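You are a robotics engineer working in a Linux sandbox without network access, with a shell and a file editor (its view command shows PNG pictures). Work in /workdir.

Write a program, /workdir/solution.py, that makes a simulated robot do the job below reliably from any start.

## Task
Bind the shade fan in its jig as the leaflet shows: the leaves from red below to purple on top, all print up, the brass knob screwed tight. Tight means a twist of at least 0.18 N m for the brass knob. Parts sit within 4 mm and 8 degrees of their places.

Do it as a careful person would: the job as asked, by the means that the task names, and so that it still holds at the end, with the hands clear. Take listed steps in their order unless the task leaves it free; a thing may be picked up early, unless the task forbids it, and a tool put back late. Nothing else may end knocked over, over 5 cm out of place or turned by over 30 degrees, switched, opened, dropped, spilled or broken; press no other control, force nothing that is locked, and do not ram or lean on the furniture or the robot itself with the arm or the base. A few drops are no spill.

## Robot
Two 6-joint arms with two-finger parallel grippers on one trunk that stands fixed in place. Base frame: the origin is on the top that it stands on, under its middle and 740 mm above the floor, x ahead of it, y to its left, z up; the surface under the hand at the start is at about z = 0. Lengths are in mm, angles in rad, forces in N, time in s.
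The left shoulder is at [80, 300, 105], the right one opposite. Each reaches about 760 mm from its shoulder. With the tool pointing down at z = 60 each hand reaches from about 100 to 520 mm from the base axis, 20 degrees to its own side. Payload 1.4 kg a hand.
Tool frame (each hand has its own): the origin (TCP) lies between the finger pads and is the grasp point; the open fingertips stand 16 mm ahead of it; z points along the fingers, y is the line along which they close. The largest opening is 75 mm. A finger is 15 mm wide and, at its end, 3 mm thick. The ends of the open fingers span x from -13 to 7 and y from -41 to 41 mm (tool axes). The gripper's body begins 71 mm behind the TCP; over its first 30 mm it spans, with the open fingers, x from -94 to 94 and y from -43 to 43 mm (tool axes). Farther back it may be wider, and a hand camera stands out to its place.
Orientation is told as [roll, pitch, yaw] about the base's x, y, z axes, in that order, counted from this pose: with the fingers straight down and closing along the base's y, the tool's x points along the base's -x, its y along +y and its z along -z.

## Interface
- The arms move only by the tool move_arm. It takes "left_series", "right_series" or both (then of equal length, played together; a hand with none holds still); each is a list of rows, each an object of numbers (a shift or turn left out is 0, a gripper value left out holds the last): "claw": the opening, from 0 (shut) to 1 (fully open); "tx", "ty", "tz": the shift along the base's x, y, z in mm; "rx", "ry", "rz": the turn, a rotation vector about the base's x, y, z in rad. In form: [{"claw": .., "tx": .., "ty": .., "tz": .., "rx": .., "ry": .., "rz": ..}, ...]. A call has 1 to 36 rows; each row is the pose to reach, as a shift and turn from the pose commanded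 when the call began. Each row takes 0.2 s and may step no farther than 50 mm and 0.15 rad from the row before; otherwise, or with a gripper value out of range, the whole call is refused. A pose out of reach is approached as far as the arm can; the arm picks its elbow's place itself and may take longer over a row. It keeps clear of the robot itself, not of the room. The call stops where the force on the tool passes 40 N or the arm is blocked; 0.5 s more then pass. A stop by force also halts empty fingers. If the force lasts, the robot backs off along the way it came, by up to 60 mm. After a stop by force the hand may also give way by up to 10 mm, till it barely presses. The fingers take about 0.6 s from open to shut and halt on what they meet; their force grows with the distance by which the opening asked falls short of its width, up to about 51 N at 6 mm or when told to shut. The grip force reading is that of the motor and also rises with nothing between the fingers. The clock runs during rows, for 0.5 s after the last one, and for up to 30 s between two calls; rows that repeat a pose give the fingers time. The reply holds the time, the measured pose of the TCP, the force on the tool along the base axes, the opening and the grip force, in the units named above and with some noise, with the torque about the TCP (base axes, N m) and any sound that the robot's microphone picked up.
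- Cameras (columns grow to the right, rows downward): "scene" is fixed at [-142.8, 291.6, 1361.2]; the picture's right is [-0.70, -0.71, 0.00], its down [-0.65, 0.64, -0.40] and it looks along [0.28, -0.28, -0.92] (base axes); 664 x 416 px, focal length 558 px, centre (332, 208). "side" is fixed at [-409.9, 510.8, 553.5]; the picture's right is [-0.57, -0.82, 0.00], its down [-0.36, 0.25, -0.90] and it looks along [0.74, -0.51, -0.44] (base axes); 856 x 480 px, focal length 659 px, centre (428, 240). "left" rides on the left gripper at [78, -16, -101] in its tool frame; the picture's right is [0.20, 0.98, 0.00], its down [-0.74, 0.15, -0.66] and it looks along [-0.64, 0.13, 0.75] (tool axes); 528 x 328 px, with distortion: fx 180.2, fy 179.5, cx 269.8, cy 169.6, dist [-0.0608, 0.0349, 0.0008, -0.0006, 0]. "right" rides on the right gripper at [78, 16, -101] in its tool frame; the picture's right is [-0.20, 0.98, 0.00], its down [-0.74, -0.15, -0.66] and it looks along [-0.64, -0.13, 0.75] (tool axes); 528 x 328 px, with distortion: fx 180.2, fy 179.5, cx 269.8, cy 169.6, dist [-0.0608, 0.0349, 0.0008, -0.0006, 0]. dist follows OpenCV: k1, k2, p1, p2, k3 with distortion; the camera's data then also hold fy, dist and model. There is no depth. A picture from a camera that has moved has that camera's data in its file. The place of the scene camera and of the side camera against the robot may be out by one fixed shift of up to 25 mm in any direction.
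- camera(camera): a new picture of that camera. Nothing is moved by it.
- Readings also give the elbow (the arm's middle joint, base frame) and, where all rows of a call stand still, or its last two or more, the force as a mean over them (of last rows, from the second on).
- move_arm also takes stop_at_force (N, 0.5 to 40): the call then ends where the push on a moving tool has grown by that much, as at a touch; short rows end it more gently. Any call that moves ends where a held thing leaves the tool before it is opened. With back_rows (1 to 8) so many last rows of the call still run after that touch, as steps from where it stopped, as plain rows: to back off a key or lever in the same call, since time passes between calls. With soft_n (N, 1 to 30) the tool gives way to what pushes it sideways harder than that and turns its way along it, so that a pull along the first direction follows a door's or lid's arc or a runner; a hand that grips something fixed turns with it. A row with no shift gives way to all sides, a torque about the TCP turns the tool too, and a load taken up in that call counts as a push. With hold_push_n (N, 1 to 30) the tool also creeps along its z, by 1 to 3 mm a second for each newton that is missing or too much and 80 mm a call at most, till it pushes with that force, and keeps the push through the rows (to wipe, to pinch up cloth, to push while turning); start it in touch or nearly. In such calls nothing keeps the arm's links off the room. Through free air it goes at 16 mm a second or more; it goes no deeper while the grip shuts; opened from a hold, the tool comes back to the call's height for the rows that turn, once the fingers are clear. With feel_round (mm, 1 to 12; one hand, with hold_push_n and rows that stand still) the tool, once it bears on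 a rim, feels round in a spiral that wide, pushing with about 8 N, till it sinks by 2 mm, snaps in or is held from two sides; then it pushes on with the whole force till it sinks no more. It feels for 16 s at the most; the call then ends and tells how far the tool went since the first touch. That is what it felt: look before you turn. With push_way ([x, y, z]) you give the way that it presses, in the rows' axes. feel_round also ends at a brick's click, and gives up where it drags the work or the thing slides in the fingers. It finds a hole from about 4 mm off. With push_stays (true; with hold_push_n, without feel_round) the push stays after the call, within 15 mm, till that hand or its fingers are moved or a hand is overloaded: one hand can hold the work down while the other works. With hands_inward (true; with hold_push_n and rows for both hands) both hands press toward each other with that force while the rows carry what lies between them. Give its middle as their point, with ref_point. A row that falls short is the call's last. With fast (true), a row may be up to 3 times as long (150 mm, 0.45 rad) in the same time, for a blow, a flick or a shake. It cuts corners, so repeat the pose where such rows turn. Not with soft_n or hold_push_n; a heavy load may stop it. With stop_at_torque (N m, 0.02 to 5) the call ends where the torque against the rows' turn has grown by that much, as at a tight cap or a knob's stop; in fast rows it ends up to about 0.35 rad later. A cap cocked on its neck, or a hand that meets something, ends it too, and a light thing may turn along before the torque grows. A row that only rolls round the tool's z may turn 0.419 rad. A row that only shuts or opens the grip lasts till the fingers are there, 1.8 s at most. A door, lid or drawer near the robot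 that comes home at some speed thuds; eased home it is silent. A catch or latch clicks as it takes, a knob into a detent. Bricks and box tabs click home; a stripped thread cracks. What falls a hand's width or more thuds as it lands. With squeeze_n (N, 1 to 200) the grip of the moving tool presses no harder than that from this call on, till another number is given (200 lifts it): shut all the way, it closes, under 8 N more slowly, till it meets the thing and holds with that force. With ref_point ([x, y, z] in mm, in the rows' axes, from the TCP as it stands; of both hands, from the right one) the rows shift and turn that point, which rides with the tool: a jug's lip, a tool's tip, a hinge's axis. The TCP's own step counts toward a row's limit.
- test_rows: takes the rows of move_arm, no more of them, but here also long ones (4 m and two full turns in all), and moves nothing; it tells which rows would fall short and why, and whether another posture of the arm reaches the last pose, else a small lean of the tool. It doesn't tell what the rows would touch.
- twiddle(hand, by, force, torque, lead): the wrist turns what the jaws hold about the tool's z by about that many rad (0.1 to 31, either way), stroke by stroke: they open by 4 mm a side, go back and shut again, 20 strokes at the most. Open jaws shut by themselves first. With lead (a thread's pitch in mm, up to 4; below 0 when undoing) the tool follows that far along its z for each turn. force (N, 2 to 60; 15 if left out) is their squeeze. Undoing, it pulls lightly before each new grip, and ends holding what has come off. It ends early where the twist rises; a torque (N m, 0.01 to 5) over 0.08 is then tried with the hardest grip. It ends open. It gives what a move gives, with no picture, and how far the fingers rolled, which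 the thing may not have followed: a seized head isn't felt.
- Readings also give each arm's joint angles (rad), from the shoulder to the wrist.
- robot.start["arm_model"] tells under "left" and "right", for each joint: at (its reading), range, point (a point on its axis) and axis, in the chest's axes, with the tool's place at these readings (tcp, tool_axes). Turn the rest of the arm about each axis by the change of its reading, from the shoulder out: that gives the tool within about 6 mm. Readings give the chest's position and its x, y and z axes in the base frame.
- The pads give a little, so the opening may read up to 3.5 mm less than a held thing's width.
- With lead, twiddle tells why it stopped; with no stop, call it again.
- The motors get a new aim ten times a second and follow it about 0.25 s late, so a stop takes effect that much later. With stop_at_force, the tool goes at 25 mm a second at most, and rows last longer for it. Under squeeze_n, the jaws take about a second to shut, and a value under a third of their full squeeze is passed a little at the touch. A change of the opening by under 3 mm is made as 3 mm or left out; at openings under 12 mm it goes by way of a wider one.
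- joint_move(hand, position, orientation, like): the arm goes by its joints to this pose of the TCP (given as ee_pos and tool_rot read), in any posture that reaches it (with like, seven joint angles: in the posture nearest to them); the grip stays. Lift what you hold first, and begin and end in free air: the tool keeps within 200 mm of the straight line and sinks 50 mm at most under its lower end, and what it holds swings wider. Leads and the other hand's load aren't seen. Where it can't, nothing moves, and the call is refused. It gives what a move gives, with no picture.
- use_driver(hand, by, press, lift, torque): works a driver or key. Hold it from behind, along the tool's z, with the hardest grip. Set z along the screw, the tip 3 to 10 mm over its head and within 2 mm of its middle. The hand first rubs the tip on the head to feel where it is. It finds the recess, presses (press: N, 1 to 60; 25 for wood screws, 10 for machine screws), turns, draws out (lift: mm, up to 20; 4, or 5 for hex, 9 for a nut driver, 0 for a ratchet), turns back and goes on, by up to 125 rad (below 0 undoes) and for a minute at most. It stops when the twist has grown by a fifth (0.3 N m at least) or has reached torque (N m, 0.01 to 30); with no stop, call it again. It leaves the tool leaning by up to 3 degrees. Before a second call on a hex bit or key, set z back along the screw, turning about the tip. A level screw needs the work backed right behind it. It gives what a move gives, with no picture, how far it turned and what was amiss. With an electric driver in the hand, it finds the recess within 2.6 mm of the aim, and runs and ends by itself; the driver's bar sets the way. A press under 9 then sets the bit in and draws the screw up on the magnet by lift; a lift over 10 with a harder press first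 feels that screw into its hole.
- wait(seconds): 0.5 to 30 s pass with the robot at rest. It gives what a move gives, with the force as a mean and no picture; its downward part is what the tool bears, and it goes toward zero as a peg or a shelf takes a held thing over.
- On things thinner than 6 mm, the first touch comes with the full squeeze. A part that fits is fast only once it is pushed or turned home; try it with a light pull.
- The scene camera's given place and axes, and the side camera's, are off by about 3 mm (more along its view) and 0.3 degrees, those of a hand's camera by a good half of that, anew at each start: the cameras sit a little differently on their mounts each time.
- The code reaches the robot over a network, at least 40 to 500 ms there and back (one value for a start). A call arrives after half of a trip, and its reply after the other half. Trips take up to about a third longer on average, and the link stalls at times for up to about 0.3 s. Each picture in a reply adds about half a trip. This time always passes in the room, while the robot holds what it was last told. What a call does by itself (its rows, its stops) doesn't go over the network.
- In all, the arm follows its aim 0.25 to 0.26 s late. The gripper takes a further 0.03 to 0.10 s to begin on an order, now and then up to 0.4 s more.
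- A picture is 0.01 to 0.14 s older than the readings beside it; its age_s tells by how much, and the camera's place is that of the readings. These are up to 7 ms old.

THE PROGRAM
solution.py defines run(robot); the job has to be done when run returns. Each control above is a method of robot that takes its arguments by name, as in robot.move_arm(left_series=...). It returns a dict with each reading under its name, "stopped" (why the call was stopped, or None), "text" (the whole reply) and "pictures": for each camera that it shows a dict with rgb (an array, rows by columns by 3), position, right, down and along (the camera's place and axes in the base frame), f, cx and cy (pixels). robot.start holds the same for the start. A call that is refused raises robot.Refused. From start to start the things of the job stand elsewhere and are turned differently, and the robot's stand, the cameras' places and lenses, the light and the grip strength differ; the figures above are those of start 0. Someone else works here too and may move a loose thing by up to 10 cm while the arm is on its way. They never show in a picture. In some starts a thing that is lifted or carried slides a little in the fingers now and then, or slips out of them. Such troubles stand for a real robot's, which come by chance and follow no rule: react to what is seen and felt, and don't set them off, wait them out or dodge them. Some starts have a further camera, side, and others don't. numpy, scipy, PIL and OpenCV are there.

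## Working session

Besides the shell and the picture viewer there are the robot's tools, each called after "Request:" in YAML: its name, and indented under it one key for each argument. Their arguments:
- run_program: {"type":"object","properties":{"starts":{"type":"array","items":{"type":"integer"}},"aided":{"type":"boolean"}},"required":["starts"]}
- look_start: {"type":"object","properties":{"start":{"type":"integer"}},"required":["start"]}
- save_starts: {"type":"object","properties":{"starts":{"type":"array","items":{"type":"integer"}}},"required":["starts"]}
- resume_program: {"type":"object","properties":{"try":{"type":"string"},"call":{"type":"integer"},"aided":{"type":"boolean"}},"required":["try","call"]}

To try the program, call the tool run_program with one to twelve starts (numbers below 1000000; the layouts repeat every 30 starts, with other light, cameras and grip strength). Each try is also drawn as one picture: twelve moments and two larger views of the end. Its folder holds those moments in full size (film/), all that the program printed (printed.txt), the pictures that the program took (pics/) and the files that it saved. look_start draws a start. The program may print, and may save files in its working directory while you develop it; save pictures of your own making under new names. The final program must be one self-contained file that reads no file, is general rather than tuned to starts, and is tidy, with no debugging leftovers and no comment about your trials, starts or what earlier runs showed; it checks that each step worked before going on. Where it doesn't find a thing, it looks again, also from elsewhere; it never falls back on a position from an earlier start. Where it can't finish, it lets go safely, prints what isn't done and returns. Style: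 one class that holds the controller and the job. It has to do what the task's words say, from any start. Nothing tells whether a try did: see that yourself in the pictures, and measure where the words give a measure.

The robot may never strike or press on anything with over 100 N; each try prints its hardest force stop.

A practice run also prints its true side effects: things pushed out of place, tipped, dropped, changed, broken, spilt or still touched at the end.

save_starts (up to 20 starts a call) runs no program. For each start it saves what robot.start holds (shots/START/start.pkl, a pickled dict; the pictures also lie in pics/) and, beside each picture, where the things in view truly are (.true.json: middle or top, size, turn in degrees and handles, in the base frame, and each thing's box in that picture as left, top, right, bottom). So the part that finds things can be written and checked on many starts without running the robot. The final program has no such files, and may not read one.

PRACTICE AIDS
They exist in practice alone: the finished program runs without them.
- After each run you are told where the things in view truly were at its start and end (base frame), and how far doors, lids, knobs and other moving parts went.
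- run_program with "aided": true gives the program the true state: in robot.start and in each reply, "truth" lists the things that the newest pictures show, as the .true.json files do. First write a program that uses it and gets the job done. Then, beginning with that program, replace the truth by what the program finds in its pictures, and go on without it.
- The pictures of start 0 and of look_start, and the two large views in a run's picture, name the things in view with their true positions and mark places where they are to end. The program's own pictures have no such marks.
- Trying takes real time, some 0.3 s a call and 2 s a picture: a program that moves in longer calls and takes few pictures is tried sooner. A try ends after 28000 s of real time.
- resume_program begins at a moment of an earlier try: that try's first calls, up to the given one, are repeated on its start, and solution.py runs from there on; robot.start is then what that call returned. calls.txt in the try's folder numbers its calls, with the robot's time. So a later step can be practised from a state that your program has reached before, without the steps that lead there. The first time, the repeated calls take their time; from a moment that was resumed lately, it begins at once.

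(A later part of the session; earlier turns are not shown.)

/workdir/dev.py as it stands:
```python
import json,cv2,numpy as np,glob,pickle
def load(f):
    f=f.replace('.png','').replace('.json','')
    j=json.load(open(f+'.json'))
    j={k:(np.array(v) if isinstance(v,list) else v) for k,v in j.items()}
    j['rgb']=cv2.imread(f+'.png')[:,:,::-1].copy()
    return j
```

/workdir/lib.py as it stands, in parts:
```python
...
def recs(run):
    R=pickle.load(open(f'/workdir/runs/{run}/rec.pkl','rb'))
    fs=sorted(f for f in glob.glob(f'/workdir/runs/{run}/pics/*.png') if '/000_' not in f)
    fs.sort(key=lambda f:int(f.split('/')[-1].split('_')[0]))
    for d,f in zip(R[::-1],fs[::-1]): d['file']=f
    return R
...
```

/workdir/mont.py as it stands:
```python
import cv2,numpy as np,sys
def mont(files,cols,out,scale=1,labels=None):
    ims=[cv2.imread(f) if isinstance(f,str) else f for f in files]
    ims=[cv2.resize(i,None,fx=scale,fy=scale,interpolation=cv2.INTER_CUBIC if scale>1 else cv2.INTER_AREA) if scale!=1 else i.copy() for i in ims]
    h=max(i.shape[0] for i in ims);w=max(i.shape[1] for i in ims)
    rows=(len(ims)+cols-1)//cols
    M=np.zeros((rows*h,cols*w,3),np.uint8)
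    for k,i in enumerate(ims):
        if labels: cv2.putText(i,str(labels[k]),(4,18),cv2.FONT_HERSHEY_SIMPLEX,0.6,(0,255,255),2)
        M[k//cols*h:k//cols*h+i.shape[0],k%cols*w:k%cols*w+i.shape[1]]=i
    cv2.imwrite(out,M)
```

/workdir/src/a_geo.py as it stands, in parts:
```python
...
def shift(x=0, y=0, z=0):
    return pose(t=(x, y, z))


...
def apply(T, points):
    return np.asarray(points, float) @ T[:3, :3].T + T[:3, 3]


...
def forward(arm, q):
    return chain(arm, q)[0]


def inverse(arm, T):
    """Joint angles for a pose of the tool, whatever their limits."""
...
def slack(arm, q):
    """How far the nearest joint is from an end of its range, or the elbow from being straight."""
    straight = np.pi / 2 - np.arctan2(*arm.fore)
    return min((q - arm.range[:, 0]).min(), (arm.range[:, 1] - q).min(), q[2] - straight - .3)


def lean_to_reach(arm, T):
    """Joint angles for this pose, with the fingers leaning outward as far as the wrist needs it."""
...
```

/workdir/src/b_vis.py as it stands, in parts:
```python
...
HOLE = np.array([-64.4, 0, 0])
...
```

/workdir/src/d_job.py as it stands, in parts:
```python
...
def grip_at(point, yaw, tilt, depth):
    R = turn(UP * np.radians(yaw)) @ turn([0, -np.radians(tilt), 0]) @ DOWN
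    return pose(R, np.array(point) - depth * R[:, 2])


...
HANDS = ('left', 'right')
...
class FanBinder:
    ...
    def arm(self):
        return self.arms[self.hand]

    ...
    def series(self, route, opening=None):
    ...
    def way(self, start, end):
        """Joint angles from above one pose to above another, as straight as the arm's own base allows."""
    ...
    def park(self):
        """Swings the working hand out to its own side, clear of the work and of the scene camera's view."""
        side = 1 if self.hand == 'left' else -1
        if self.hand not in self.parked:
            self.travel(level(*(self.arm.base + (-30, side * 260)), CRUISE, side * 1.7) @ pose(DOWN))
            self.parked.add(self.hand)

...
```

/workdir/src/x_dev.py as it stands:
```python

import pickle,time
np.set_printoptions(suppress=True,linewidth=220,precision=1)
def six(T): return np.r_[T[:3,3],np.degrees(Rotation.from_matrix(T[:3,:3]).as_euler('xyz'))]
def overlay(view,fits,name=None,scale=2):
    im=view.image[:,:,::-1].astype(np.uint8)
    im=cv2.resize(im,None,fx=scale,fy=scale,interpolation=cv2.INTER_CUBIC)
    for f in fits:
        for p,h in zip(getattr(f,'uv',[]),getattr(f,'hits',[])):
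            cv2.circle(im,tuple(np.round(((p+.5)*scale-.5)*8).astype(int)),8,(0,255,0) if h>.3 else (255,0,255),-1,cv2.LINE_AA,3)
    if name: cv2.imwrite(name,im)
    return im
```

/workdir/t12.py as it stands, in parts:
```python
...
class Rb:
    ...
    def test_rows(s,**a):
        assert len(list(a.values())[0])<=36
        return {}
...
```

```bash
cd /workdir && grep -vE "^\S+ \S+ +fit" runs/016_start7/log.txt | cut -c1-210 | sed -n 20,75p; ls runs/016_start7 | head; tail -5 runs/016_start7/calls.txt | cut -c1-300
```

```text
60 137   post [-63.4   0.7  67. ]
68 152   DIP 7 [-1.3, 0.5, 1.1]
71 156 TOOK red 41.30 [ 2.5 -2.  -0.1 -0.3  0.6 -1.6]
75 162   watch red [-1.4 -3.2  5.8] [-0.4 -3.  71.2 -0.6  1.4 -0.4] held [ -25.3   -2.     9.7 -179.8   19.6 -178.4] [1.6, -4.8, 0.9] 
77 166   watch red [-1.1  0.4 -0.1] [-0.1  0.8 66.7 -0.2  0.1 -0.2] held [ -25.2   -2.     9.5  180.    20.  -178.6] [0.7, -0.2, 0.4] 
79 170   watch red [-1.3  0.7  0.9] [-0.3  0.8 68.5  0.1 -0.5 -0.5] held [ -25.3   -2.     9.5 -179.9   19.9 -178.5] [1.1, -1.8, 0.5] 
81 173   watch red [0.  1.3 4.3] [ 1.1  1.7 71.9  0.3 -0.5 -0.2] held [ -25.1   -1.8    9.3 -179.8   20.  -178.6] [-0.2, 0.3, -0.7] 
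83 177   watch red [-1.1  0.9  3.7] [-0.1  1.3 71.3 -0.1 -0.6 -0.2] held [ -25.3   -2.     9.5  179.9   19.8 -178.6] [-1.0, 2.1, -0.8] 
85 180   watch red [-2.1 -0.2  5.7] [-1.1 -0.1 73.  -0.1 -0.3 -0.5] held [ -25.3   -2.     9.4  179.7   19.8 -178.6] [1.9, -2.8, 0.9] 
87 184   watch red [0.1 1.1 4.7] [ 1.1  1.2 72.3  0.4 -0.5 -0.5] held [ -25.3   -2.     9.5  180.    19.8 -178.6] [2.1, -1.8, -0.2] 
89 188   watch red [-0.9  0.6  1.5] [ 0.1  0.9 68.7 -0.3 -0.2 -0.3] held [ -25.2   -2.     9.4  179.6   20.  -178.7] [-0.2, 1.9, -1.5] 
91 191   watch red [0.6 0.7 3.5] [ 1.7  1.1 71.3  0.6 -0.6 -0.2] held [ -25.2   -2.     9.4  180.    19.9 -178.6] [0.2, -0.4, 0.3] 
92 194   DIP 11.34 [-0.6, 0.9, -0.7]
93 194   watch red [-0.1  0.3 -5.5] [ 0.9  0.7 61.2  0.2  0.3 -0.3] held [ -25.3   -1.9    9.4 -179.9   19.8 -178.6] [-0.6, 0.9, -0.7] 
93 194 THREADED red 22
98 201 CHECK red [-0.2  0.4 25.2 -0.5  0.4  0.3] TRUE [255.0, -169.0, 28.0] -90.0 tilt 0 z [26.0, 30.0]
98 201 BEGIN orange
104 218 LOCATED orange right [ 294.5 -435.2   14.8   -1.4    3.4  -85.2] TRUE [293.0, -444.0, 16.0] -80.0 tilt 0 z [14.0, 18.0]
106 218 PLAN orange right [-18.4   0.   10.9 180.  -10.  180. ] True
111 228   post [-64.3   0.5  67. ]
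119 242   DIP 7 [-0.8, 0.5, 0.2]
122 246 TOOK orange 41.20 [ 2.  -0.6  1.4  1.6  0.5  0.7]
130 258 PUT orange [ 294.6 -439.4   15.1   -1.8    2.9  -86.2]
130 258 BEGIN orange
133 262 LOCATED orange right [ 293.7 -435.9   15.    -1.5    3.4  -84.9] TRUE [293.0, -445.0, 16.0] -80.0 tilt 0 z [14.0, 18.0]
135 262 PLAN orange right [  0.4   0.   10.9 180.  -10.   -0. ] True
141 275   post [-63.5  -0.6  67. ]
149 289   DIP 7 [-1.1, 0.6, 1.3]
152 293 TOOK orange 41.20 [-2.2 -0.9  1.1 -0.1 -0.5 -0.1]
156 299   watch orange [ 2.1  3.6 18.6] [ 3.   3.9 84.8  0.9  0.7  0.8] held [ -1.6   0.9   9.4 179.7  -9.5   0.1] [-0.4, 0.8, 1.2] 
158 302   watch orange [-3.2 -0.4  2.5] [-2.3 -0.9 68.3  0.5  1.   0.1] held [ -1.6   0.9   9.4 179.8  -9.5   0.1] [1.1, 0.7, -0.4] 
160 306   watch orange [-2.3  1.   4.3] [-1.4  0.9 70.4  1.1  0.9  0.5] held [ -1.6   0.9   9.3 179.7  -9.4   0.1] [-0.1, 0.6, 0.3] 
162 310   watch orange [-1.3  1.3  3.6] [-0.4  1.  69.4  0.9  1.   0.3] held [ -1.6   0.9   9.4 179.7  -9.5   0.1] [0.8, 0.2, -0.2] 
164 313   watch orange [-2.4  0.5  3.9] [-1.5  0.4 69.8  0.7  1.   0.5] held [ -1.6   0.9   9.4 179.9  -9.5   0.1] [0.6, 0.4, 0.6] 
166 317   watch orange [-2.   1.3  4.1] [-1.1  0.9 70.1  0.8  0.9  0.1] held [ -1.6   0.9   9.4 180.   -9.5   0. ] [0.3, -0.2, -0.8] 
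168 320   watch orange [-2.2  0.8  4.1] [-1.3  0.5 70.   0.8  0.9  0.3] held [ -1.6   0.9   9.5 179.9  -9.6   0. ] [-1.0, -0.1, -1.3] 
169 323   DIP 11.86 [-0.3, -0.9, 0.0]
170 323   watch orange [-1.  -0.5 -8.6] [-0.1 -0.8 59.8 -0.9 -1.3  0.3] held [ -1.6   0.9   9.3 179.8  -9.5   0.1] [-0.3, -0.9, 0.0] 
170 323 THREADED orange 18
175 330 CHECK orange [-0.7 -0.4 28.8  0.3  0.2  0.4] TRUE [255.0, -169.0, 32.0] -90.0 tilt 0 z [30.0, 34.0]
175 330 BEGIN yellow
180 342 LOCATED yellow right [ 156.2 -460.2   16.1    2.1    2.1  -85.2] TRUE [147.0, -466.0, 16.0] -79.0 tilt 0 z [14.0, 18.0]
181 342 PLAN yellow right [ 20.   0.  11. 180.   0. 180.] False
188 355   DIP 7 [-0.2, 0.3, 0.3]
191 359 TOOK yellow 41.20 [ 3.5 -0.7  0.6  0.1  0.4  0.3]
199 375 PUT yellow [ 140. -640.    0.    0.    0.   15.]
199 375 BEGIN yellow
202 380 LOCATED yellow right [ 146.9 -643.2    3.8    5.2    0.4   14.4] TRUE [139.0, -651.0, 2.0] 20.0 tilt 0 z [0.0, 4.0]
204 380 PLAN yellow right [  2.   0.  11. 180.   0.  -0.] True
210 394   post [-64.1  -0.7  67. ]
219 416   DIP 10 [-1.0, 1.7, 2.0]
222 420 TOOK yellow 40.90 [-0.7 -0.8 -5.6  0.5 -0.3  0.4]
227 433   watch yellow [ 1.   3.9 17.5] [ 1.4  2.4 84.5  0.2 -0.  -0.6] held [   1.3    0.8   16.9 -179.5    0.2   -0.4] [0.2, 0.6, 0.7] 
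229 437   watch yellow [-3.   1.2  5.4] [-2.6  0.9 71.5  0.8  0.8  0.3] held [   1.3    0.8   16.9 -179.4    0.2   -0.4] [-1.6, 0.1, -0.2] 
231 440   watch yellow [-2.5 -0.3  3.5] [-2.1 -0.3 69.8  0.7  0.6  0.7] held [   1.3    0.7   16.8 -179.3    0.3   -0.4] [0.5, 0.5, 0.6] 
233 444   watch yellow [-2.   1.1  3.8] [-1.7  0.8 70.   0.8  0.8  0.3] held [   1.3    0.8   16.8 -179.4    0.3   -0.4] [0.0, -0.3, 0.4] 
calls.txt
film
film.png
log.txt
pics
printed.txt
rec.pkl
solution.py
states.pkl
901 1679.8 s camera
902 1681.4 s move_arm
903 1682.9 s move_arm
904 1684.4 s move_arm
905 1692.3 s move_arm
```

```bash
cd /workdir && cat src/x_knob.py; ls runs/014_start0; cut -c1-200 runs/014_start0/log.txt | tail -50; grep -E "STOPPED|TIGHTEN|  END|TEXT" runs/016_start7/log.txt | tail -22 | cut -c1-250
```

```text
def run(robot):
    s=Dev(robot);s.hand='right';s.layers=9
    s.__dict__.update(pickle.load(open('/workdir/runs/013_start0/state.pkl','rb')))
    arm=s.arms['right']
    def tell(tag):
        s.look()
        r=s.now;s.note(tag,'yaw %.1f'%six(s.tool('right'))[5],'J6 %.3f'%s.joints('right')[5],r['right_ft_force'],r['right_moment'],r['right_grip_width'],r['right_finger_force'],r['stopped'],
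           [l for l in r['text'].split('\n') if not l.startswith(('left','right','chest','clock'))],[t['yaw'] for t in s.truth if 'knob' in t['name'] or 'jig' in t['name'] or 'back' in t['name']])
    try:
        def over(yaw,z): return s.places['jig']@level(s.post[0],s.post[1],z+16,yaw)@pose(DOWN)
        yaw=min(np.arange(0,6.3,.05),key=lambda a:abs(inverse(arm,over(a,63))[5]+1.0))
        s.go(over(yaw,80),pace=40)
        s.fit_jig(s.look(),ROUGH)
        s.go(over(yaw,61),pace=12,settle=True,opening=45);tell('open')
        s.grip(0,squeeze_n=200);tell('shut')
        T=forward(arm,s.aims['right'])
        for k in range(1,30):
            q=inverse(arm,T@pose(turn([0,0,.04*k])))
            s.play([q,q,q]);tell('k%d'%k)
            if abs(s.now['right_moment'][2])>.75: break
        s.play([inverse(arm,T@pose(turn([0,0,.04*k-.1])))]*2);tell('back')
        s.grip(60);tell('open')
    finally: pickle.dump(s.rec,open('rec.pkl','wb'))
calls.txt
film
film.png
log.txt
pics
printed.txt
rec.pkl
solution.py
2 762    fit jig [ 230.5 -122.5    0.1   -1.7   -2.6  166.7] d [ 3.2 -2.4 -0.7 -1.7 -0.7  0.1] 156 0.80
4 765 open yaw -80.9 J6 -1.037 [0.0, 0.8, -0.4] [-0.05, 0.02, -0.01] 45.60 0.10 None [] [168.0, 167.0, 30.0]
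6 766 shut yaw -80.9 J6 -1.037 [0.4, 0.4, -0.5] [-0.01, 0.02, 0.0] 26.80 50.80 None [] [168.0, 167.0, 30.0]
8 767 k1 yaw -81.3 J6 -1.030 [0.2, 0.0, 0.3] [0.01, -0.11, 0.24] 26.80 51.10 None [] [168.0, 167.0, 30.0]
10 769 k2 yaw -82.9 J6 -1.005 [0.1, -1.0, -0.8] [0.04, 0.03, 0.33] 26.80 50.90 None [] [168.0, 167.0, 28.0]
12 770 k3 yaw -84.9 J6 -0.970 [0.1, -1.0, 0.3] [0.0, 0.04, 0.36] 26.80 51.10 None [] [168.0, 167.0, 26.0]
14 771 k4 yaw -86.6 J6 -0.942 [-0.2, -1.0, 0.4] [0.0, 0.03, 0.37] 26.60 51.40 None [] [168.0, 167.0, 25.0]
16 773 k5 yaw -89.1 J6 -0.902 [-0.5, -0.7, -0.8] [-0.04, -0.11, 0.4] 26.60 51.10 None [] [168.0, 167.0, 22.0]
18 774 k6 yaw -91.2 J6 -0.867 [-0.3, -1.8, 0.5] [-0.03, -0.06, 0.38] 26.60 51.10 None [] [168.0, 167.0, 20.0]
20 775 k7 yaw -92.9 J6 -0.841 [0.4, -1.1, 0.2] [-0.01, 0.05, 0.44] 26.60 51.20 None [] [168.0, 167.0, 19.0]
22 777 k8 yaw -95.0 J6 -0.808 [0.7, -1.3, 0.8] [0.0, 0.03, 0.52] 26.60 50.90 None [] [168.0, 167.0, 16.0]
24 778 k9 yaw -97.2 J6 -0.773 [-0.3, -0.7, 0.9] [-0.02, -0.04, 0.5] 26.60 51.10 None [] [168.0, 167.0, 14.0]
26 779 k10 yaw -99.3 J6 -0.738 [-0.7, -1.0, 0.6] [-0.02, -0.05, 0.54] 26.60 51.10 None [] [168.0, 167.0, 12.0]
28 780 k11 yaw -101.1 J6 -0.710 [-1.8, -0.5, 0.7] [-0.04, -0.09, 0.55] 26.60 50.80 None [] [168.0, 167.0, 10.0]
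30 782 k12 yaw -103.6 J6 -0.670 [-1.0, -0.9, 0.2] [-0.04, -0.08, 0.63] 26.60 50.60 None [] [167.0, 166.0, 8.0]
32 783 k13 yaw -106.0 J6 -0.634 [-0.6, -0.7, 0.1] [-0.03, -0.07, 0.62] 26.80 50.90 None [] [167.0, 165.0, 6.0]
34 785 k14 yaw -108.6 J6 -0.590 [-1.2, -1.1, -0.1] [0.02, -0.04, 0.55] 26.80 50.80 None [] [166.0, 165.0, 5.0]
36 786 k15 yaw -110.9 J6 -0.557 [-0.1, -0.8, -0.7] [-0.02, -0.09, 0.5] 26.80 51.30 None [] [166.0, 165.0, 5.0]
38 787 k16 yaw -113.3 J6 -0.520 [-0.2, -0.9, 0.4] [0.0, -0.12, 0.44] 26.80 51.00 None [] [166.0, 165.0, 5.0]
40 789 k17 yaw -116.6 J6 -0.469 [0.0, 0.1, 0.2] [-0.04, -0.11, 0.4] 27.00 51.10 None [] [166.0, 165.0, 5.0]
42 790 k18 yaw -119.1 J6 -0.431 [-1.2, -0.5, -0.1] [0.0, -0.16, 0.31] 27.00 51.10 None [] [166.0, 165.0, 5.0]
44 791 k19 yaw -121.6 J6 -0.393 [-1.5, 0.4, 0.0] [0.0, -0.1, 0.3] 26.80 51.10 None [] [166.0, 165.0, 4.0]
46 793 k20 yaw -124.3 J6 -0.351 [-1.4, -0.7, 0.7] [-0.07, -0.14, 0.24] 26.80 51.20 None [] [166.0, 165.0, 4.0]
48 794 k21 yaw -127.2 J6 -0.307 [-1.3, 0.1, 1.0] [-0.05, -0.18, 0.19] 26.60 50.70 None [] [166.0, 165.0, 4.0]
50 795 k22 yaw -130.1 J6 -0.262 [-1.2, -0.1, 0.2] [-0.02, -0.22, 0.08] 26.40 50.80 None [] [166.0, 165.0, 3.0]
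52 797 k23 yaw -132.6 J6 -0.225 [-1.6, -0.5, -0.5] [-0.06, -0.07, 0.08] 26.40 51.20 None [] [166.0, 165.0, 1.0]
54 798 k24 yaw -134.9 J6 -0.192 [-1.1, 0.3, 1.0] [-0.03, -0.19, 0.06] 26.40 51.00 None [] [166.0, 165.0, -1.0]
56 799 k25 yaw -137.1 J6 -0.155 [-2.1, -0.1, -0.9] [-0.04, -0.18, 0.04] 26.40 50.70 None [] [166.0, 165.0, -3.0]
58 801 k26 yaw -139.5 J6 -0.120 [-0.1, 0.6, 0.7] [-0.04, -0.1, 0.07] 26.40 51.20 None [] [166.0, 165.0, -5.0]
60 802 k27 yaw -141.6 J6 -0.087 [-0.3, -0.6, 0.3] [-0.01, -0.12, 0.02] 26.40 51.00 None [] [166.0, 165.0, -7.0]
62 803 k28 yaw -144.2 J6 -0.049 [-1.1, 0.8, -0.3] [-0.01, -0.12, 0.08] 26.40 51.20 None [] [166.0, 165.0, -10.0]
64 805 k29 yaw -146.4 J6 -0.017 [-0.2, 0.8, 0.0] [-0.05, -0.14, 0.05] 26.40 51.30 None [] [166.0, 165.0, -12.0]
66 806 back yaw -142.9 J6 -0.073 [-0.2, -0.2, 1.3] [0.0, -0.14, -0.02] 26.40 51.00 None [] [166.0, 166.0, -9.0]
68 807 open yaw -142.6 J6 -0.077 [-0.6, -0.6, 0.7] [0.07, 0.0, -0.01] 60.40 0.00 None [] [166.0, 165.0, -9.0]
794 1399   END [-0.06, -0.03, 0.05] [0.3, 0.6, 4.2] 26.50
814 1431   END [0.08, -0.05, 0.04] [0.5, -2.8, 2.8] 26.90
820 1448   END [0.11, 0.01, 0.04] [0.6, -1.9, 4.1] 26.90
826 1466   END [0.11, 0.0, 0.05] [1.5, 0.6, 3.2] 26.80
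832 1483   END [0.11, -0.07, 0.07] [1.4, -0.6, 4.1] 26.80
838 1501   END [0.15, -0.07, 0.06] [0.9, -0.6, 1.8] 26.80
844 1518   END [0.12, 0.0, 0.08] [0.2, -1.4, 2.2] 26.80
850 1536   END [0.13, -0.01, 0.05] [0.4, -1.3, -0.2] 26.80
856 1554   END [0.08, -0.01, 0.06] [-0.2, -1.3, -0.5] 26.80
862 1572   END [0.13, 0.01, 0.03] [0.5, -1.2, 3.0] 26.80
868 1590   END [0.12, -0.01, 0.05] [-0.2, -1.2, 1.8] 26.80
874 1608   END [0.12, 0.0, 0.08] [-0.9, -0.9, 0.5] 26.80
880 1625   END [0.14, -0.02, 0.06] [1.8, 0.6, 2.7] 26.80
886 1643   END [0.1, -0.01, 0.04] [2.7, -1.2, 1.5] 26.80
892 1655 STOPPED move_arm stopped in row 30 (right hand): the torque grew by the amount asked; the commanded pose is now the measured one
892 1666 TIGHTEN False 26.30 1.15 [0.0, -0.02, 0.01] [0.01, 0.01, -0.01]
892 1666   END [0.01, 0.01, -0.01] [0.3, -0.5, 0.4] 26.30
898 1675 STOPPED move_arm stopped in row 3 (right hand): the torque grew by the amount asked; the commanded pose is now the measured one
898 1677 TIGHTEN True 26.90 0.04 [-0.04, 0.03, 0.01] [-0.05, 0.02, -0.02]
898 1677   END [-0.05, 0.02, -0.02] [-0.1, -0.8, -0.2] 26.90
```

```bash
cd /workdir && cat t19.py; python3 t19.py 016_start0 016_start7 016_start5 016_start9 016_start29 2>&1 | cut -c1-200 | head -70
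```

```text
from lib import *
import sys,re
for run in sys.argv[1:]:
    D={d['n']:d for d in recs(run)}
    L=[l for l in open(f'runs/{run}/log.txt') if '  watch' in l or 'DIP' in l or 'THREADED' in l or 'TOOK' in l]
    print('==',run)
    for i,l in enumerate(L):
        if 'DIP' in l and 'watch knob' in L[i+1]:
            n=int(L[i+1].split()[0]);d=D[n];t=d['truth'];k=t['knob'];c=t['front cover'];j=t['jig']
            b=t['back cover'];P=np.mean([apply(level(*t[p]['centre'][:2],0,np.radians(t[p]['yaw'])),HOLE) for p in PLATES if p in t],0)
            off=turn(UP*-np.radians(j['yaw']))@(np.array(k['centre'])-P)
            print(n,'meas',re.search(r'knob (\[.*?\])',L[i+1])[1],'true',off,'tilt',k['tilt'],'held',six(d['held'])[:5],'jigfit %.0f'%d['fits'][-1]['score'],'OK' if 'THR' in L[i+2] else '')
== 016_start0
447 meas [5.6 2.3 1.4] true [ 4.8  3.6 73. ] tilt 2 held [ -4.    0.3  17.6 179.9   0. ] jigfit 136 
465 meas [-1.1 -0.2  1.9] true [-1.8  1.1 73. ] tilt 3 held [ -3.9   0.1  17.2 179.6   0.3] jigfit 130 
487 meas [-1.   0.2  1.9] true [-2.   2.1 73. ] tilt 3 held [ -3.9   0.1  17.2 179.6   0.3] jigfit 137 
503 meas [-0.8  0.8  1.8] true [-2.   2.1 73. ] tilt 2 held [ -3.9   0.1  17.2 179.6   0.3] jigfit 129 
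511 meas [ 1.9 -0.1  1.7] true [ 0.2  1.6 73. ] tilt 2 held [ -3.9   0.1  17.3 179.7   0.3] jigfit 130 
533 meas [-2.5  0.5  2.4] true [-3.9  1.7 73. ] tilt 3 held [ -3.9   0.1  17.2 179.6   0.4] jigfit 136 
545 meas [-0.9  1.3  2.1] true [-2.1  3.1 73. ] tilt 2 held [ -3.9   0.1  17.2 179.8   0.4] jigfit 127 
565 meas [-1.  -1.1  2.3] true [-2.5 -0.  73. ] tilt 2 held [ -3.9   0.1  17.3 179.6   0.2] jigfit 126 
571 meas [2.9 0.6 2.4] true [ 1.2  1.8 73. ] tilt 2 held [ -4.    0.2  17.5 179.5   0.1] jigfit 143 
595 meas [-4.   0.3  2.8] true [-5.8  1.2 73. ] tilt 3 held [ -3.9  -0.   17.1 179.5   0.5] jigfit 123 
653 meas [5.8 4.9 1.1] true [ 5.8  4.7 73. ] tilt 2 held [  1.3   2.4  17.3 180.    1.8] jigfit 93 
677 meas [-2.   0.   2.7] true [-3.6  0.7 73. ] tilt 4 held [  1.2   2.3  17.2 179.9   2.4] jigfit 137 
693 meas [-0.2  0.6  2.7] true [-1.6  1.1 73. ] tilt 4 held [  1.3   2.3  17.2 179.8   2.2] jigfit 153 
715 meas [-1.3  0.1  2.8] true [-2.6  0.9 73. ] tilt 4 held [   1.2    2.3   17.3 -179.9    2.2] jigfit 152 
735 meas [ 1.4 -1.1 -0.4] true [-0.2 -0.2 70. ] tilt 0 held [   1.2    2.3   17.3 -179.9    2.2] jigfit 144 OK
== 016_start7
574 meas [ 3.8 -6.7 -2.7] true [ 6.7 -8.2 74. ] tilt 3 held [   2.9   -1.3   17.9 -179.4    1.6] jigfit 65 
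580 meas [-0.6 -1.2 -2.4] true [ 0.7 -2.2 73. ] tilt 2 held [   3.1   -1.5   17.5 -179.2    1.8] jigfit 64 
594 meas [-0.7 -0.7 -1.2] true [-0.3 -2.2 73. ] tilt 2 held [   3.    -1.4   17.8 -179.4    2. ] jigfit 63 
614 meas [-1.4 -1.1 -2.1] true [-0.3 -2.3 73. ] tilt 3 held [   3.1   -1.4   17.6 -179.3    1.5] jigfit 70 
638 meas [ 0.2 -0.6 -0.6] true [ 0.7 -1.5 73. ] tilt 3 held [   3.    -1.5   17.7 -179.3    2. ] jigfit 73 
648 meas [-2.4 -0.8 -1.7] true [-1.3 -1.8 73. ] tilt 3 held [   2.8   -1.3   18.  -179.2    1.4] jigfit 75 
664 meas [-2.   0.8 -0.6] true [-1.3  0.1 73. ] tilt 2 held [   3.    -1.4   17.8 -179.3    2. ] jigfit 67 
682 meas [-2.4 -2.  -1.7] true [-1.3 -3.1 73. ] tilt 2 held [   3.    -1.4   17.7 -179.3    1.8] jigfit 79 
692 meas [ 1.6 -0.9 -1. ] true [ 2.7 -2.1 73. ] tilt 2 held [   3.1   -1.5   17.6 -179.     1.7] jigfit 71 
712 meas [-4.4 -0.2 -1.1] true [-3.4 -1.1 73. ] tilt 2 held [   2.9   -1.4   17.9 -179.4    1.9] jigfit 55 
772 meas [ 3.6 -5.8 -0.9] true [ 5.6 -5.1 73. ] tilt 1 held [   1.6    0.6   17.2 -179.4    2.4] jigfit 91 
792 meas [-0.8 -0.2 -4.4] true [ 0.5  0.8 70. ] tilt 1 held [   2.     0.8   16.8 -179.3    2.7] jigfit 84 OK
== 016_start5
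493 meas [ 3.7 -6.3 -1.3] true [ 5.4 -5.9 73. ] tilt 0 held [   1.9   -0.7   18.3 -179.4    1.9] jigfit 110 
503 meas [-0.2 -0.2 -4.7] true [ 0.6  0.1 70. ] tilt 0 held [   2.    -0.7   18.2 -179.5    1.7] jigfit 115 OK
== 016_start9
599 meas [-3.9 -6.1 -0.3] true [-4.5 -6.1 74. ] tilt 2 held [  0.9  -0.3  18.8 178.4   1.3] jigfit 86 
611 meas [ 1.7  1.  -3.3] true [-0.2  1.6 70. ] tilt 2 held [  0.8  -0.2  19.  178.2   1.1] jigfit 77 OK
== 016_start29
446 meas [ 0.1 -6.4 -1.2] true [ 1.2 -5.5 73. ] tilt 1 held [ -0.8   0.7  17.3 178.2  -1.9] jigfit 78 
458 meas [-0.7  0.5 -3.8] true [ 0.2  1.2 71. ] tilt 2 held [ -0.7   0.6  17.5 177.3  -2.3] jigfit 77 OK
```

```bash
cd /workdir && cat > t21.py <<'E'
from lib import *
import sys,re
for run in sys.argv[1:]:
    D={d['n']:d for d in recs(run)}
    L=[l for l in open(f'runs/{run}/log.txt') if '  watch' in l or 'DIP' in l or 'THREADED' in l or 'TOOK' in l]
    print('==',run)
    for i,l in enumerate(L):
        if 'DIP' in l and 'watch' in L[i+1]:
            n=int(L[i+1].split()[0]);d=D[n];name=d['load'];hole=np.zeros(3) if name=='knob' else HOLE
            m=np.array(re.search(r'(\[.*?\])',L[i+1])[1][1:-1].split(),float)
            p=np.array(re.search(r'(\[.*?\])',L[i-1])[1][1:-1].split(),float);dp=D[int(L[i-1].split()[0])]
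            fk=apply(d['tool']@inv(d['held']),hole)[2];fk0=apply(dp['tool']@inv(dp['held']),hole)[2]
            print(n,name[:5],'pre',p,'post',m,'fkz %.1f'%fk,'drop fk %.1f vis %.1f'%(fk0-fk,p[2]-m[2]),'OK' if 'THR' in L[i+2] else '')
E
python3 t21.py 016_start0 016_start7 016_start5 | cut -c1-150
```

```text
== 016_start0
76 red pre [-2.  -0.8  4.2] post [-1.8 -0.  -1.6] fkz 63.0 drop fk 6.8 vis 5.8 
82 red pre [-3.5 -1.   3.1] post [-3.1 -0.4 -1. ] fkz 61.0 drop fk 7.5 vis 4.1 
90 red pre [-3.3 -1.   4.3] post [-3.7 -0.1 -1.1] fkz 61.6 drop fk 8.1 vis 5.4 
102 red pre [-1.7  0.3  3.3] post [-1.4  0.5 -6.4] fkz 58.2 drop fk 10.9 vis 9.7 OK
138 orang pre [-1.8 -0.7  4.2] post [-1.2  0.1 -8.6] fkz 58.4 drop fk 12.4 vis 12.8 OK
178 yello pre [-1.1 -1.   4.8] post [ 0.1  0.3 -8.2] fkz 58.7 drop fk 13.2 vis 13.0 OK
218 green pre [-1.2 -0.7  5.3] post [-0.6  0.1 -8.2] fkz 58.1 drop fk 13.7 vis 13.5 OK
266 teal pre [-1.  -0.3  4.8] post [-0.1  0.7 -7.3] fkz 59.2 drop fk 12.6 vis 12.1 OK
306 blue pre [-1.7 -0.6  4.2] post [-0.8  0.6 -9.6] fkz 57.1 drop fk 13.9 vis 13.8 OK
344 purpl pre [-1.  -1.1  4.3] post [ -0.1  -0.1 -10.5] fkz 56.3 drop fk 15.1 vis 14.8 OK
399 front pre [ 1.1 -0.2  5.4] post [ 0.2  1.  -8.3] fkz 58.6 drop fk 11.7 vis 13.7 OK
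447 knob pre [5.3 2.6 4.3] post [5.6 2.3 1.4] fkz 64.5 drop fk 3.9 vis 2.9 
465 knob pre [-1.3 -0.6  6.3] post [-1.1 -0.2  1.9] fkz 64.4 drop fk 4.6 vis 4.4 
487 knob pre [-0.8  0.1  6.7] post [-1.   0.2  1.9] fkz 64.5 drop fk 4.6 vis 4.8 
503 knob pre [-1.2  0.6  5.4] post [-0.8  0.8  1.8] fkz 64.5 drop fk 3.9 vis 3.6 
511 knob pre [ 0.8 -0.3  6.6] post [ 1.9 -0.1  1.7] fkz 64.6 drop fk 4.8 vis 4.9 
533 knob pre [-2.6  0.2  6.2] post [-2.5  0.5  2.4] fkz 64.6 drop fk 4.0 vis 3.8 
545 knob pre [-1.   0.9  6.9] post [-0.9  1.3  2.1] fkz 64.6 drop fk 5.1 vis 4.8 
565 knob pre [-1.3 -1.4  6.1] post [-1.  -1.1  2.3] fkz 64.6 drop fk 4.1 vis 3.8 
571 knob pre [2.5 0.5 5.4] post [2.9 0.6 2.4] fkz 64.8 drop fk 3.0 vis 3.0 
595 knob pre [-4.6  0.2  6.8] post [-4.   0.3  2.8] fkz 64.6 drop fk 4.7 vis 4.0 
653 knob pre [5.8 4.7 3.6] post [5.8 4.9 1.1] fkz 64.9 drop fk 2.9 vis 2.5 
677 knob pre [-2.3 -0.4  6.2] post [-2.   0.   2.7] fkz 64.7 drop fk 3.8 vis 3.5 
693 knob pre [-0.5  0.3  6.3] post [-0.2  0.6  2.7] fkz 64.7 drop fk 3.9 vis 3.6 
715 knob pre [-1.6 -0.5  6.5] post [-1.3  0.1  2.8] fkz 65.0 drop fk 3.9 vis 3.7 
735 knob pre [0.2 0.2 5.2] post [ 1.4 -1.1 -0.4] fkz 61.9 drop fk 5.5 vis 5.6 OK
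== 016_start7
93 red pre [0.6 0.7 3.5] post [-0.1  0.3 -5.5] fkz 67.8 drop fk 9.6 vis 9.0 OK
170 orang pre [-2.2  0.8  4.1] post [-1.  -0.5 -8.6] fkz 61.0 drop fk 12.1 vis 12.7 OK
237 yello pre [-1.5  0.5  5.3] post [-1.9 -0.8 -9.2] fkz 59.7 drop fk 12.1 vis 14.5 OK
282 green pre [1.1 1.2 4.3] post [ 0.6  0.9 -4.7] fkz 69.5 drop fk 8.8 vis 9.0 OK
329 teal pre [-1.4 -0.4  4. ] post [-0.9 -0.8 -1. ] fkz 64.9 drop fk 6.1 vis 5.0 
335 teal pre [-2.3  1.   4.9] post [-0.6 -0.2 -9.3] fkz 58.6 drop fk 13.5 vis 14.2 OK
403 blue pre [-1.4  0.5  4.4] post [-0.9 -0.9 -9.4] fkz 58.6 drop fk 11.8 vis 13.8 OK
445 purpl pre [-1.8  1.1  3.8] post [-0.6 -0.7 -9.4] fkz 58.2 drop fk 12.2 vis 13.2 OK
486 front pre [-2.1  0.6  3.5] post [-2.8  0.4 -1. ] fkz 63.0 drop fk 6.5 vis 4.5 
494 front pre [-2.   0.8  4.7] post [-2.4 -0.5 -0.7] fkz 63.9 drop fk 6.7 vis 5.4 
514 front pre [-2.3  0.9  4.2] post [-1.  -0.8 -7.9] fkz 58.8 drop fk 11.0 vis 12.1 OK
574 knob pre [ 2.3 -6.4  1.5] post [ 3.8 -6.7 -2.7] fkz 65.5 drop fk 5.9 vis 4.2 
580 knob pre [-1.7 -1.   1.7] post [-0.6 -1.2 -2.4] fkz 65.5 drop fk 6.0 vis 4.1 
594 knob pre [-2.6 -1.2  1.2] post [-0.7 -0.7 -1.2] fkz 64.9 drop fk 5.3 vis 2.4 
614 knob pre [-2.7 -1.   1.8] post [-1.4 -1.1 -2.1] fkz 65.5 drop fk 5.1 vis 3.9 
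638 knob pre [-1.7 -0.9  2.1] post [ 0.2 -0.6 -0.6] fkz 65.6 drop fk 5.6 vis 2.7 
648 knob pre [-4.2 -0.9  1.4] post [-2.4 -0.8 -1.7] fkz 64.9 drop fk 5.7 vis 3.1 
664 knob pre [-2.7  1.1  2.7] post [-2.   0.8 -0.6] fkz 64.9 drop fk 4.5 vis 3.3 
682 knob pre [-3.1 -2.   2.4] post [-2.4 -2.  -1.7] fkz 65.3 drop fk 3.4 vis 4.1 
692 knob pre [ 0.5 -0.8  2.5] post [ 1.6 -0.9 -1. ] fkz 65.7 drop fk 4.6 vis 3.5 
712 knob pre [-5.5  0.1  2.6] post [-4.4 -0.2 -1.1] fkz 65.3 drop fk 5.0 vis 3.7 
772 knob pre [ 2.6 -5.5  3.3] post [ 3.6 -5.8 -0.9] fkz 65.6 drop fk 5.3 vis 4.2 
792 knob pre [-1.6  0.6  4.2] post [-0.8 -0.2 -4.4] fkz 63.3 drop fk 8.5 vis 8.6 OK
== 016_start5
83 red pre [-1.5 -0.   4.2] post [-0.5 -1.  -2.1] fkz 63.6 drop fk 7.9 vis 6.3 
99 red pre [-3.4  1.2  2.9] post [-2.8  0.5 -2.6] fkz 63.1 drop fk 7.6 vis 5.5 
117 red pre [-3.3  1.   3.8] post [-1.6 -0.6 -7.8] fkz 60.4 drop fk 12.6 vis 11.6 OK
157 orang pre [0.3 0.8 4. ] post [ 0.9 -0.6 -8. ] fkz 56.9 drop fk 12.4 vis 12.0 OK
211 yello pre [0.2 1.3 3.6] post [ 0.7 -0.  -6.7] fkz 58.3 drop fk 11.4 vis 10.3 OK
249 green pre [-0.9  0.4  5.1] post [-0.9 -1.2 -8.7] fkz 58.3 drop fk 13.1 vis 13.8 OK
296 teal pre [-1.5  0.2  4.1] post [-1.4 -1.  -7.8] fkz 58.8 drop fk 11.6 vis 11.9 OK
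346 blue pre [-0.5  0.7  4.1] post [ 0.  -0.6 -7.8] fkz 57.5 drop fk 12.5 vis 11.9 OK
400 purpl pre [-0.1  0.4  4.8] post [ 0.2 -0.2 -6.3] fkz 58.6 drop fk 11.6 vis 11.1 OK
444 front pre [-1.2  0.1  4.2] post [-0.6 -0.7 -7.2] fkz 59.8 drop fk 11.2 vis 11.4 OK
493 knob pre [ 2.9 -6.   3.8] post [ 3.7 -6.3 -1.3] fkz 66.0 drop fk 6.0 vis 5.1 
503 knob pre [-1.2  0.3  4. ] post [-0.2 -0.2 -4.7] fkz 63.0 drop fk 9.3 vis 8.7 OK
```

```bash
cd /workdir && grep -vE "^\S+ \S+ +fit" runs/016_start15/log.txt | cut -c1-230 | tail -50 | awk 'NR<12 || NR%4==0'; echo; grep -E "short" runs/016_start9/log.txt | cut -c1-200 | awk 'NR%12==1'; grep -c short runs/016_start*/log.txt
```

```text
152 247 TOOK orange 41.20 [ 3.2  0.   2.1 -1.5 -0.3 -0.4]
156 253   watch orange [-0.2  1.  19.6] [-0.5  1.3 87.2  0.1 -0.5  0.2] held [ -22.    -0.     9.3  177.9  -10.1 -179.5] [-0.4, 0.2, 0.5] 
158 256   watch orange [1.5 1.2 4.4] [ 1.1  1.  75.   0.8 -3.2 -0.3] held [ -22.    -0.     9.2  177.7  -10.7 -179.4] [-1.1, 0.1, -1.2] 
159 258   DIP 12.19 [0.5, -0.4, 0.0]
160 258   watch orange [-1.7 -0.1 -9.1] [-2.1 -0.3 54.3 -1.7  3.1 -0.3] held [ -22.    -0.     9.3  177.7  -10.4 -179.4] [0.5, -0.4, 0.0] 
160 258 THREADED orange 8
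165 264 CHECK orange [-0.1 -0.2 29.9 -0.5  1.2  1.1] TRUE [233.0, 377.0, 32.0] -3.0 tilt 0 z [30.0, 34.0]
165 264 BEGIN yellow
170 277 LOCATED yellow right [158.4 262.3  22.1   2.1   2.6 -98.6] TRUE [168.0, 229.0, 16.0] -98.0 tilt 0 z [14.0, 18.0]
172 283    short left row 29, 30 (row 29: the arm would meet the robot's body; short by 51.0 mm and 0.419 rad; no clear posture reaches the last pose from here; it does with the tool
173 283    short left row 16, 17 (row 16: joint 4 at its end (1 is at the shoulder); short by 133.0 mm and 0.925 rad; no clear posture reaches the last pose from here; it does with t
174 283    short left row 24 (row 24: the arm would meet the robot's body; short by 92.0 mm and 0.297 rad; no clear posture reaches the last pose from here; it does with the tool tur
178 283    short left row 18, 19, 20 (row 18: joint 1 at its end (1 is at the shoulder); short by 7.0 mm and 0.401 rad; no clear posture reaches the last pose from here; it does with
182 283    short left row 16, 17 (row 16: joint 4 at its end (1 is at the shoulder); short by 133.0 mm and 0.925 rad; no clear posture reaches the last pose from here; it does with t
186 283    short left row 18, 19, 20, 21, 22, 23, 24 (row 18: the arm would meet the robot's body; short by 8.0 mm and 0.157 rad; no clear posture reaches the last pose from here; it
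190 283    short left row 21, 22, 23 (row 21: the arm would meet the robot's body; short by 12.0 mm and 0.035 rad; no clear posture reaches the last pose from here; it does with the 
194 283    short left row 24 (row 24: the arm would meet the robot's body; short by 99.0 mm and 0.227 rad; no clear posture reaches the last pose from here; it does with the tool tur
198 283    short left row 15, 16, 17, 18, 19, 20, 21 (row 15: the arm would meet the robot's body; short by 13.0 mm and 0.035 rad; no clear posture reaches the last pose from here; i
202 283    short left row 14, 15, 16, 17, 18 (row 14: the arm would meet the robot's body; short by 12.0 mm and 0.035 rad; no clear posture reaches the last pose from here; it does w
206 283    short right row 23 (row 23: the arm would meet the other arm; short by 17.0 mm and 0.017 rad; no clear posture reaches the last pose from here; it does with the tool turned
210 283    short left row 12, 13, 14, 15, 16 (row 12: the arm would meet the robot's body; short by 15.0 mm and 0.07 rad; no clear posture reaches the last pose from here; it does wi

10 33    short left row 16 (row 16: the arm would meet the robot's body; short by 55.0 mm and 0.052 rad; no clear posture reaches the last pose from here; it does with the tool tur
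22 33    short left row 13, 14, 15, 16, 17, 18, 19, 20, 21 (row 13: the arm would meet the robot's body; short by 33.0 mm and 0.733 rad; no clear posture reaches the last pose from
42 42    short left row 4 (row 4: the arm would meet the robot's body; short by 29.0 mm and 0.035 rad; another posture of the arm reaches the last pose)
63 57    short left row 19 (row 19: the arm would meet the robot's body; short by 76.0 mm and 0.227 rad; no clear posture reaches the last pose from here; it does with the tool tur
530 644    short left row 4 (row 4: the arm would meet the robot's body; short by 57.0 mm and 0.0 rad; no clear posture reaches the last pose from here)
542 644    short left row 14 (row 14: the arm would meet the robot's body; short by 57.0 mm and 0.0 rad; no clear posture reaches the last pose from here)
554 644    short left row 18 (row 18: the arm would meet the robot's body; short by 61.0 mm and 0.14 rad; no clear posture reaches the last pose from here)
runs/016_start0/log.txt:0
runs/016_start15/log.txt:40
runs/016_start29/log.txt:0
runs/016_start5/log.txt:3
runs/016_start7/log.txt:6
runs/016_start9/log.txt:78
```

View /workdir/runs/016_start15/film.png

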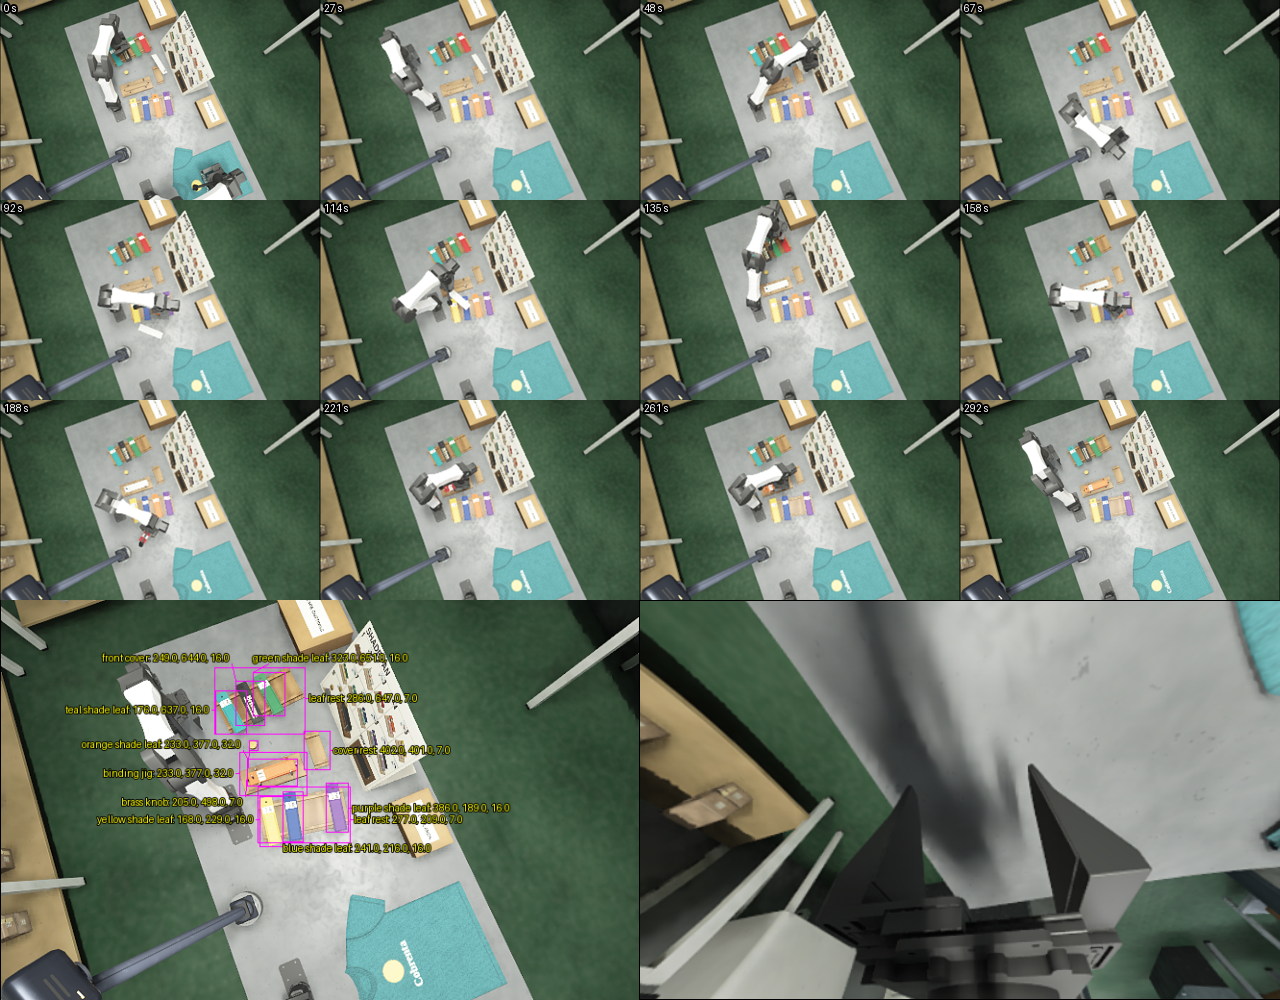

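```bash
cd /workdir && cp -r src old/src016 && cat > src/x_self.py <<'E'

def run(robot):
    s=FanBinder(robot)
    for s.hand in HANDS: s.park()
    rng=np.random.default_rng(1);out=[]
    for s.hand in HANDS:
        n=0
        other=s.arms[HANDS[1-HANDS.index(s.hand)]]
        while n<500:
            u=rng.random();a=rng.uniform(-1.9,1.9)
            c,r=(s.arm.base,rng.uniform(90,240)) if u<.7 else (np.zeros(2),rng.uniform(50,200)) if u<.88 else (other.base,rng.uniform(80,260))
            T=grip_at((*(c+r*np.array([np.cos(a),np.sin(a)])),rng.choice([10,20,40,70,135])),rng.uniform(0,360),rng.uniform(-10,38),0)
            if slack(s.arm,inverse(s.arm,T))<.07: continue
            n+=1
            marks=s.way(forward(s.arm,s.aims[s.hand]),T)
            q=lean_to_reach(s.arm,T)
            route=marks[:-1:len(marks)//26+1]+[marks[-1]]+[lean_to_reach(s.arm,shift(z=z)@T) for z in (75,50,25) if T[2,3]+z<120]+[q]
            try: r=robot.test_rows(**s.series(route,60))
            except robot.Refused as e: out.append((s.hand,T,route,'REFUSED '+str(e)));continue
            out.append((s.hand,T,route,r.get(s.hand+' hand would fall short')))
    pickle.dump((out,s.arms,s.aims),open('self.pkl','wb'))
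    print(len(out),sum(bool(o[3]) for o in out))
E
cat src/a_geo.py src/b_vis.py src/c_find.py src/d_job.py src/x_dev.py src/x_self.py > solution.py; python3 -c "import solution"
```

```text
(no output)
```

Request:
run_program:
  starts: [0]
  aided: true

```text
start 0: the program ran to its end; ended at 112 s after 1002 calls; force stops 0; side effects: none; picture: runs/017_start0/film.png
truly, at the start (base frame, mm): binding jig middle [237.0, -124.0, 32.0], turned 168.0 degrees; back cover middle [452.0, -86.0, 36.0], turned -94.0 degrees; red shade leaf middle [352.0, 118.0, 16.0], turned -93.0 degrees; orange shade leaf middle [362.0, -383.0, 16.0], turned -110.0 degrees; yellow shade leaf middle [223.0, -331.0, 16.0], turned -109.0 degrees; green shade leaf middle [278.0, 121.0, 16.0], turned -91.0 degrees; teal shade leaf middle [130.0, 126.0, 16.0], turned -90.0 degrees; blue shade leaf middle [293.0, -357.0, 16.0], turned -114.0 degrees; purple shade leaf middle [431.0, -409.0, 16.0], turned -112.0 degrees; front cover middle [204.0, 123.0, 16.0], turned -94.0 degrees; brass knob middle [328.0, 0.0, 7.0], turned -60.0 degrees; leaf rest middle [327.0, -370.0, 7.0], turned -111.0 degrees; tape cuttings box middle [575.0, 335.0, 35.0], turned -90.0 degrees; cover rest middle [452.0, -86.0, 7.0], turned -94.0 degrees; leaf rest middle [241.0, 122.0, 7.0], turned -92.0 degrees; leaflet middle [612.0, -141.0, 133.0], turned -91.0 degrees
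truly, at the end (base frame, mm): binding jig middle [237.0, -124.0, 32.0], turned 168.0 degrees; back cover middle [452.0, -86.0, 36.0], turned -94.0 degrees; red shade leaf middle [352.0, 118.0, 16.0], turned -93.0 degrees; orange shade leaf middle [362.0, -383.0, 16.0], turned -110.0 degrees; yellow shade leaf middle [223.0, -331.0, 16.0], turned -109.0 degrees; green shade leaf middle [278.0, 121.0, 16.0], turned -91.0 degrees; teal shade leaf middle [130.0, 126.0, 16.0], turned -90.0 degrees; blue shade leaf middle [293.0, -357.0, 16.0], turned -114.0 degrees; purple shade leaf middle [431.0, -409.0, 16.0], turned -112.0 degrees; front cover middle [204.0, 123.0, 16.0], turned -94.0 degrees; brass knob middle [328.0, 0.0, 7.0], turned -60.0 degrees; leaf rest middle [327.0, -370.0, 7.0], turned -111.0 degrees
1000 382
```

```bash
cd /workdir && cat > t22.py <<'E'
from lib import *
import re
from collections import Counter
exec(open('src/d_job.py').read())
out,arms,aims=pickle.load(open('runs/017_start0/self.pkl','rb'))
C=Counter();S=[]
for hand,T,route,x in out:
    if not x: C['ok']+=1;bad=[]
    else:
        x=str(x);m=re.search(r'\(row (\d+): ([^;]*);',x)
        C[re.sub(r'\(1 is.*','',m[2]) if m else x[:50], 'last' if m and int(m[1])==len(route) else 'way']+=1
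        bad=[int(k)-1 for k in re.findall(r'\d+',x.split('(')[0])]
    first=bad[0] if bad else len(route)
    for q in route[max(0,first-5):first]: S.append((hand,q,'ok'))
    if bad: S.append((hand,route[first],m[2]))
for k,v in C.most_common(): print(v,k)
pickle.dump((S,arms,aims),open('selfs.pkl','wb'))
print([o[3] for o in out if o[3]][:3])
E
python3 t22.py
```

```text
618 ok
308 ("the arm would meet the robot's body", 'way')
66 ("the arm would meet the robot's body", 'last')
2 ('the arm would meet the other arm', 'last')
2 ('joint 4 at its end ', 'way')
2 ('joint 1, 4 at its end ', 'way')
2 ('joint 1 at its end ', 'way')
["row 21, 22, 23 (row 21: the arm would meet the robot's body; short by 12.0 mm and 0.0 rad; no clear posture reaches the last pose from here; it does with the tool turned by [0.367, 0.367, -0.017] rad about the base axes)", "row 17, 18, 19, 20, 21, 22, 23, 24, 25, 26 (row 17: the arm would meet the robot's body; short by 137.0 mm and 0.995 rad; no clear posture reaches the last pose from here)", "row 15, 16, 17, 18, 19, 20, 21, 22, 23, 24, 25 (row 15: the arm would meet the robot's body; short by 48.0 mm and 0.262 rad; no clear posture reaches the last pose from here)"]
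```

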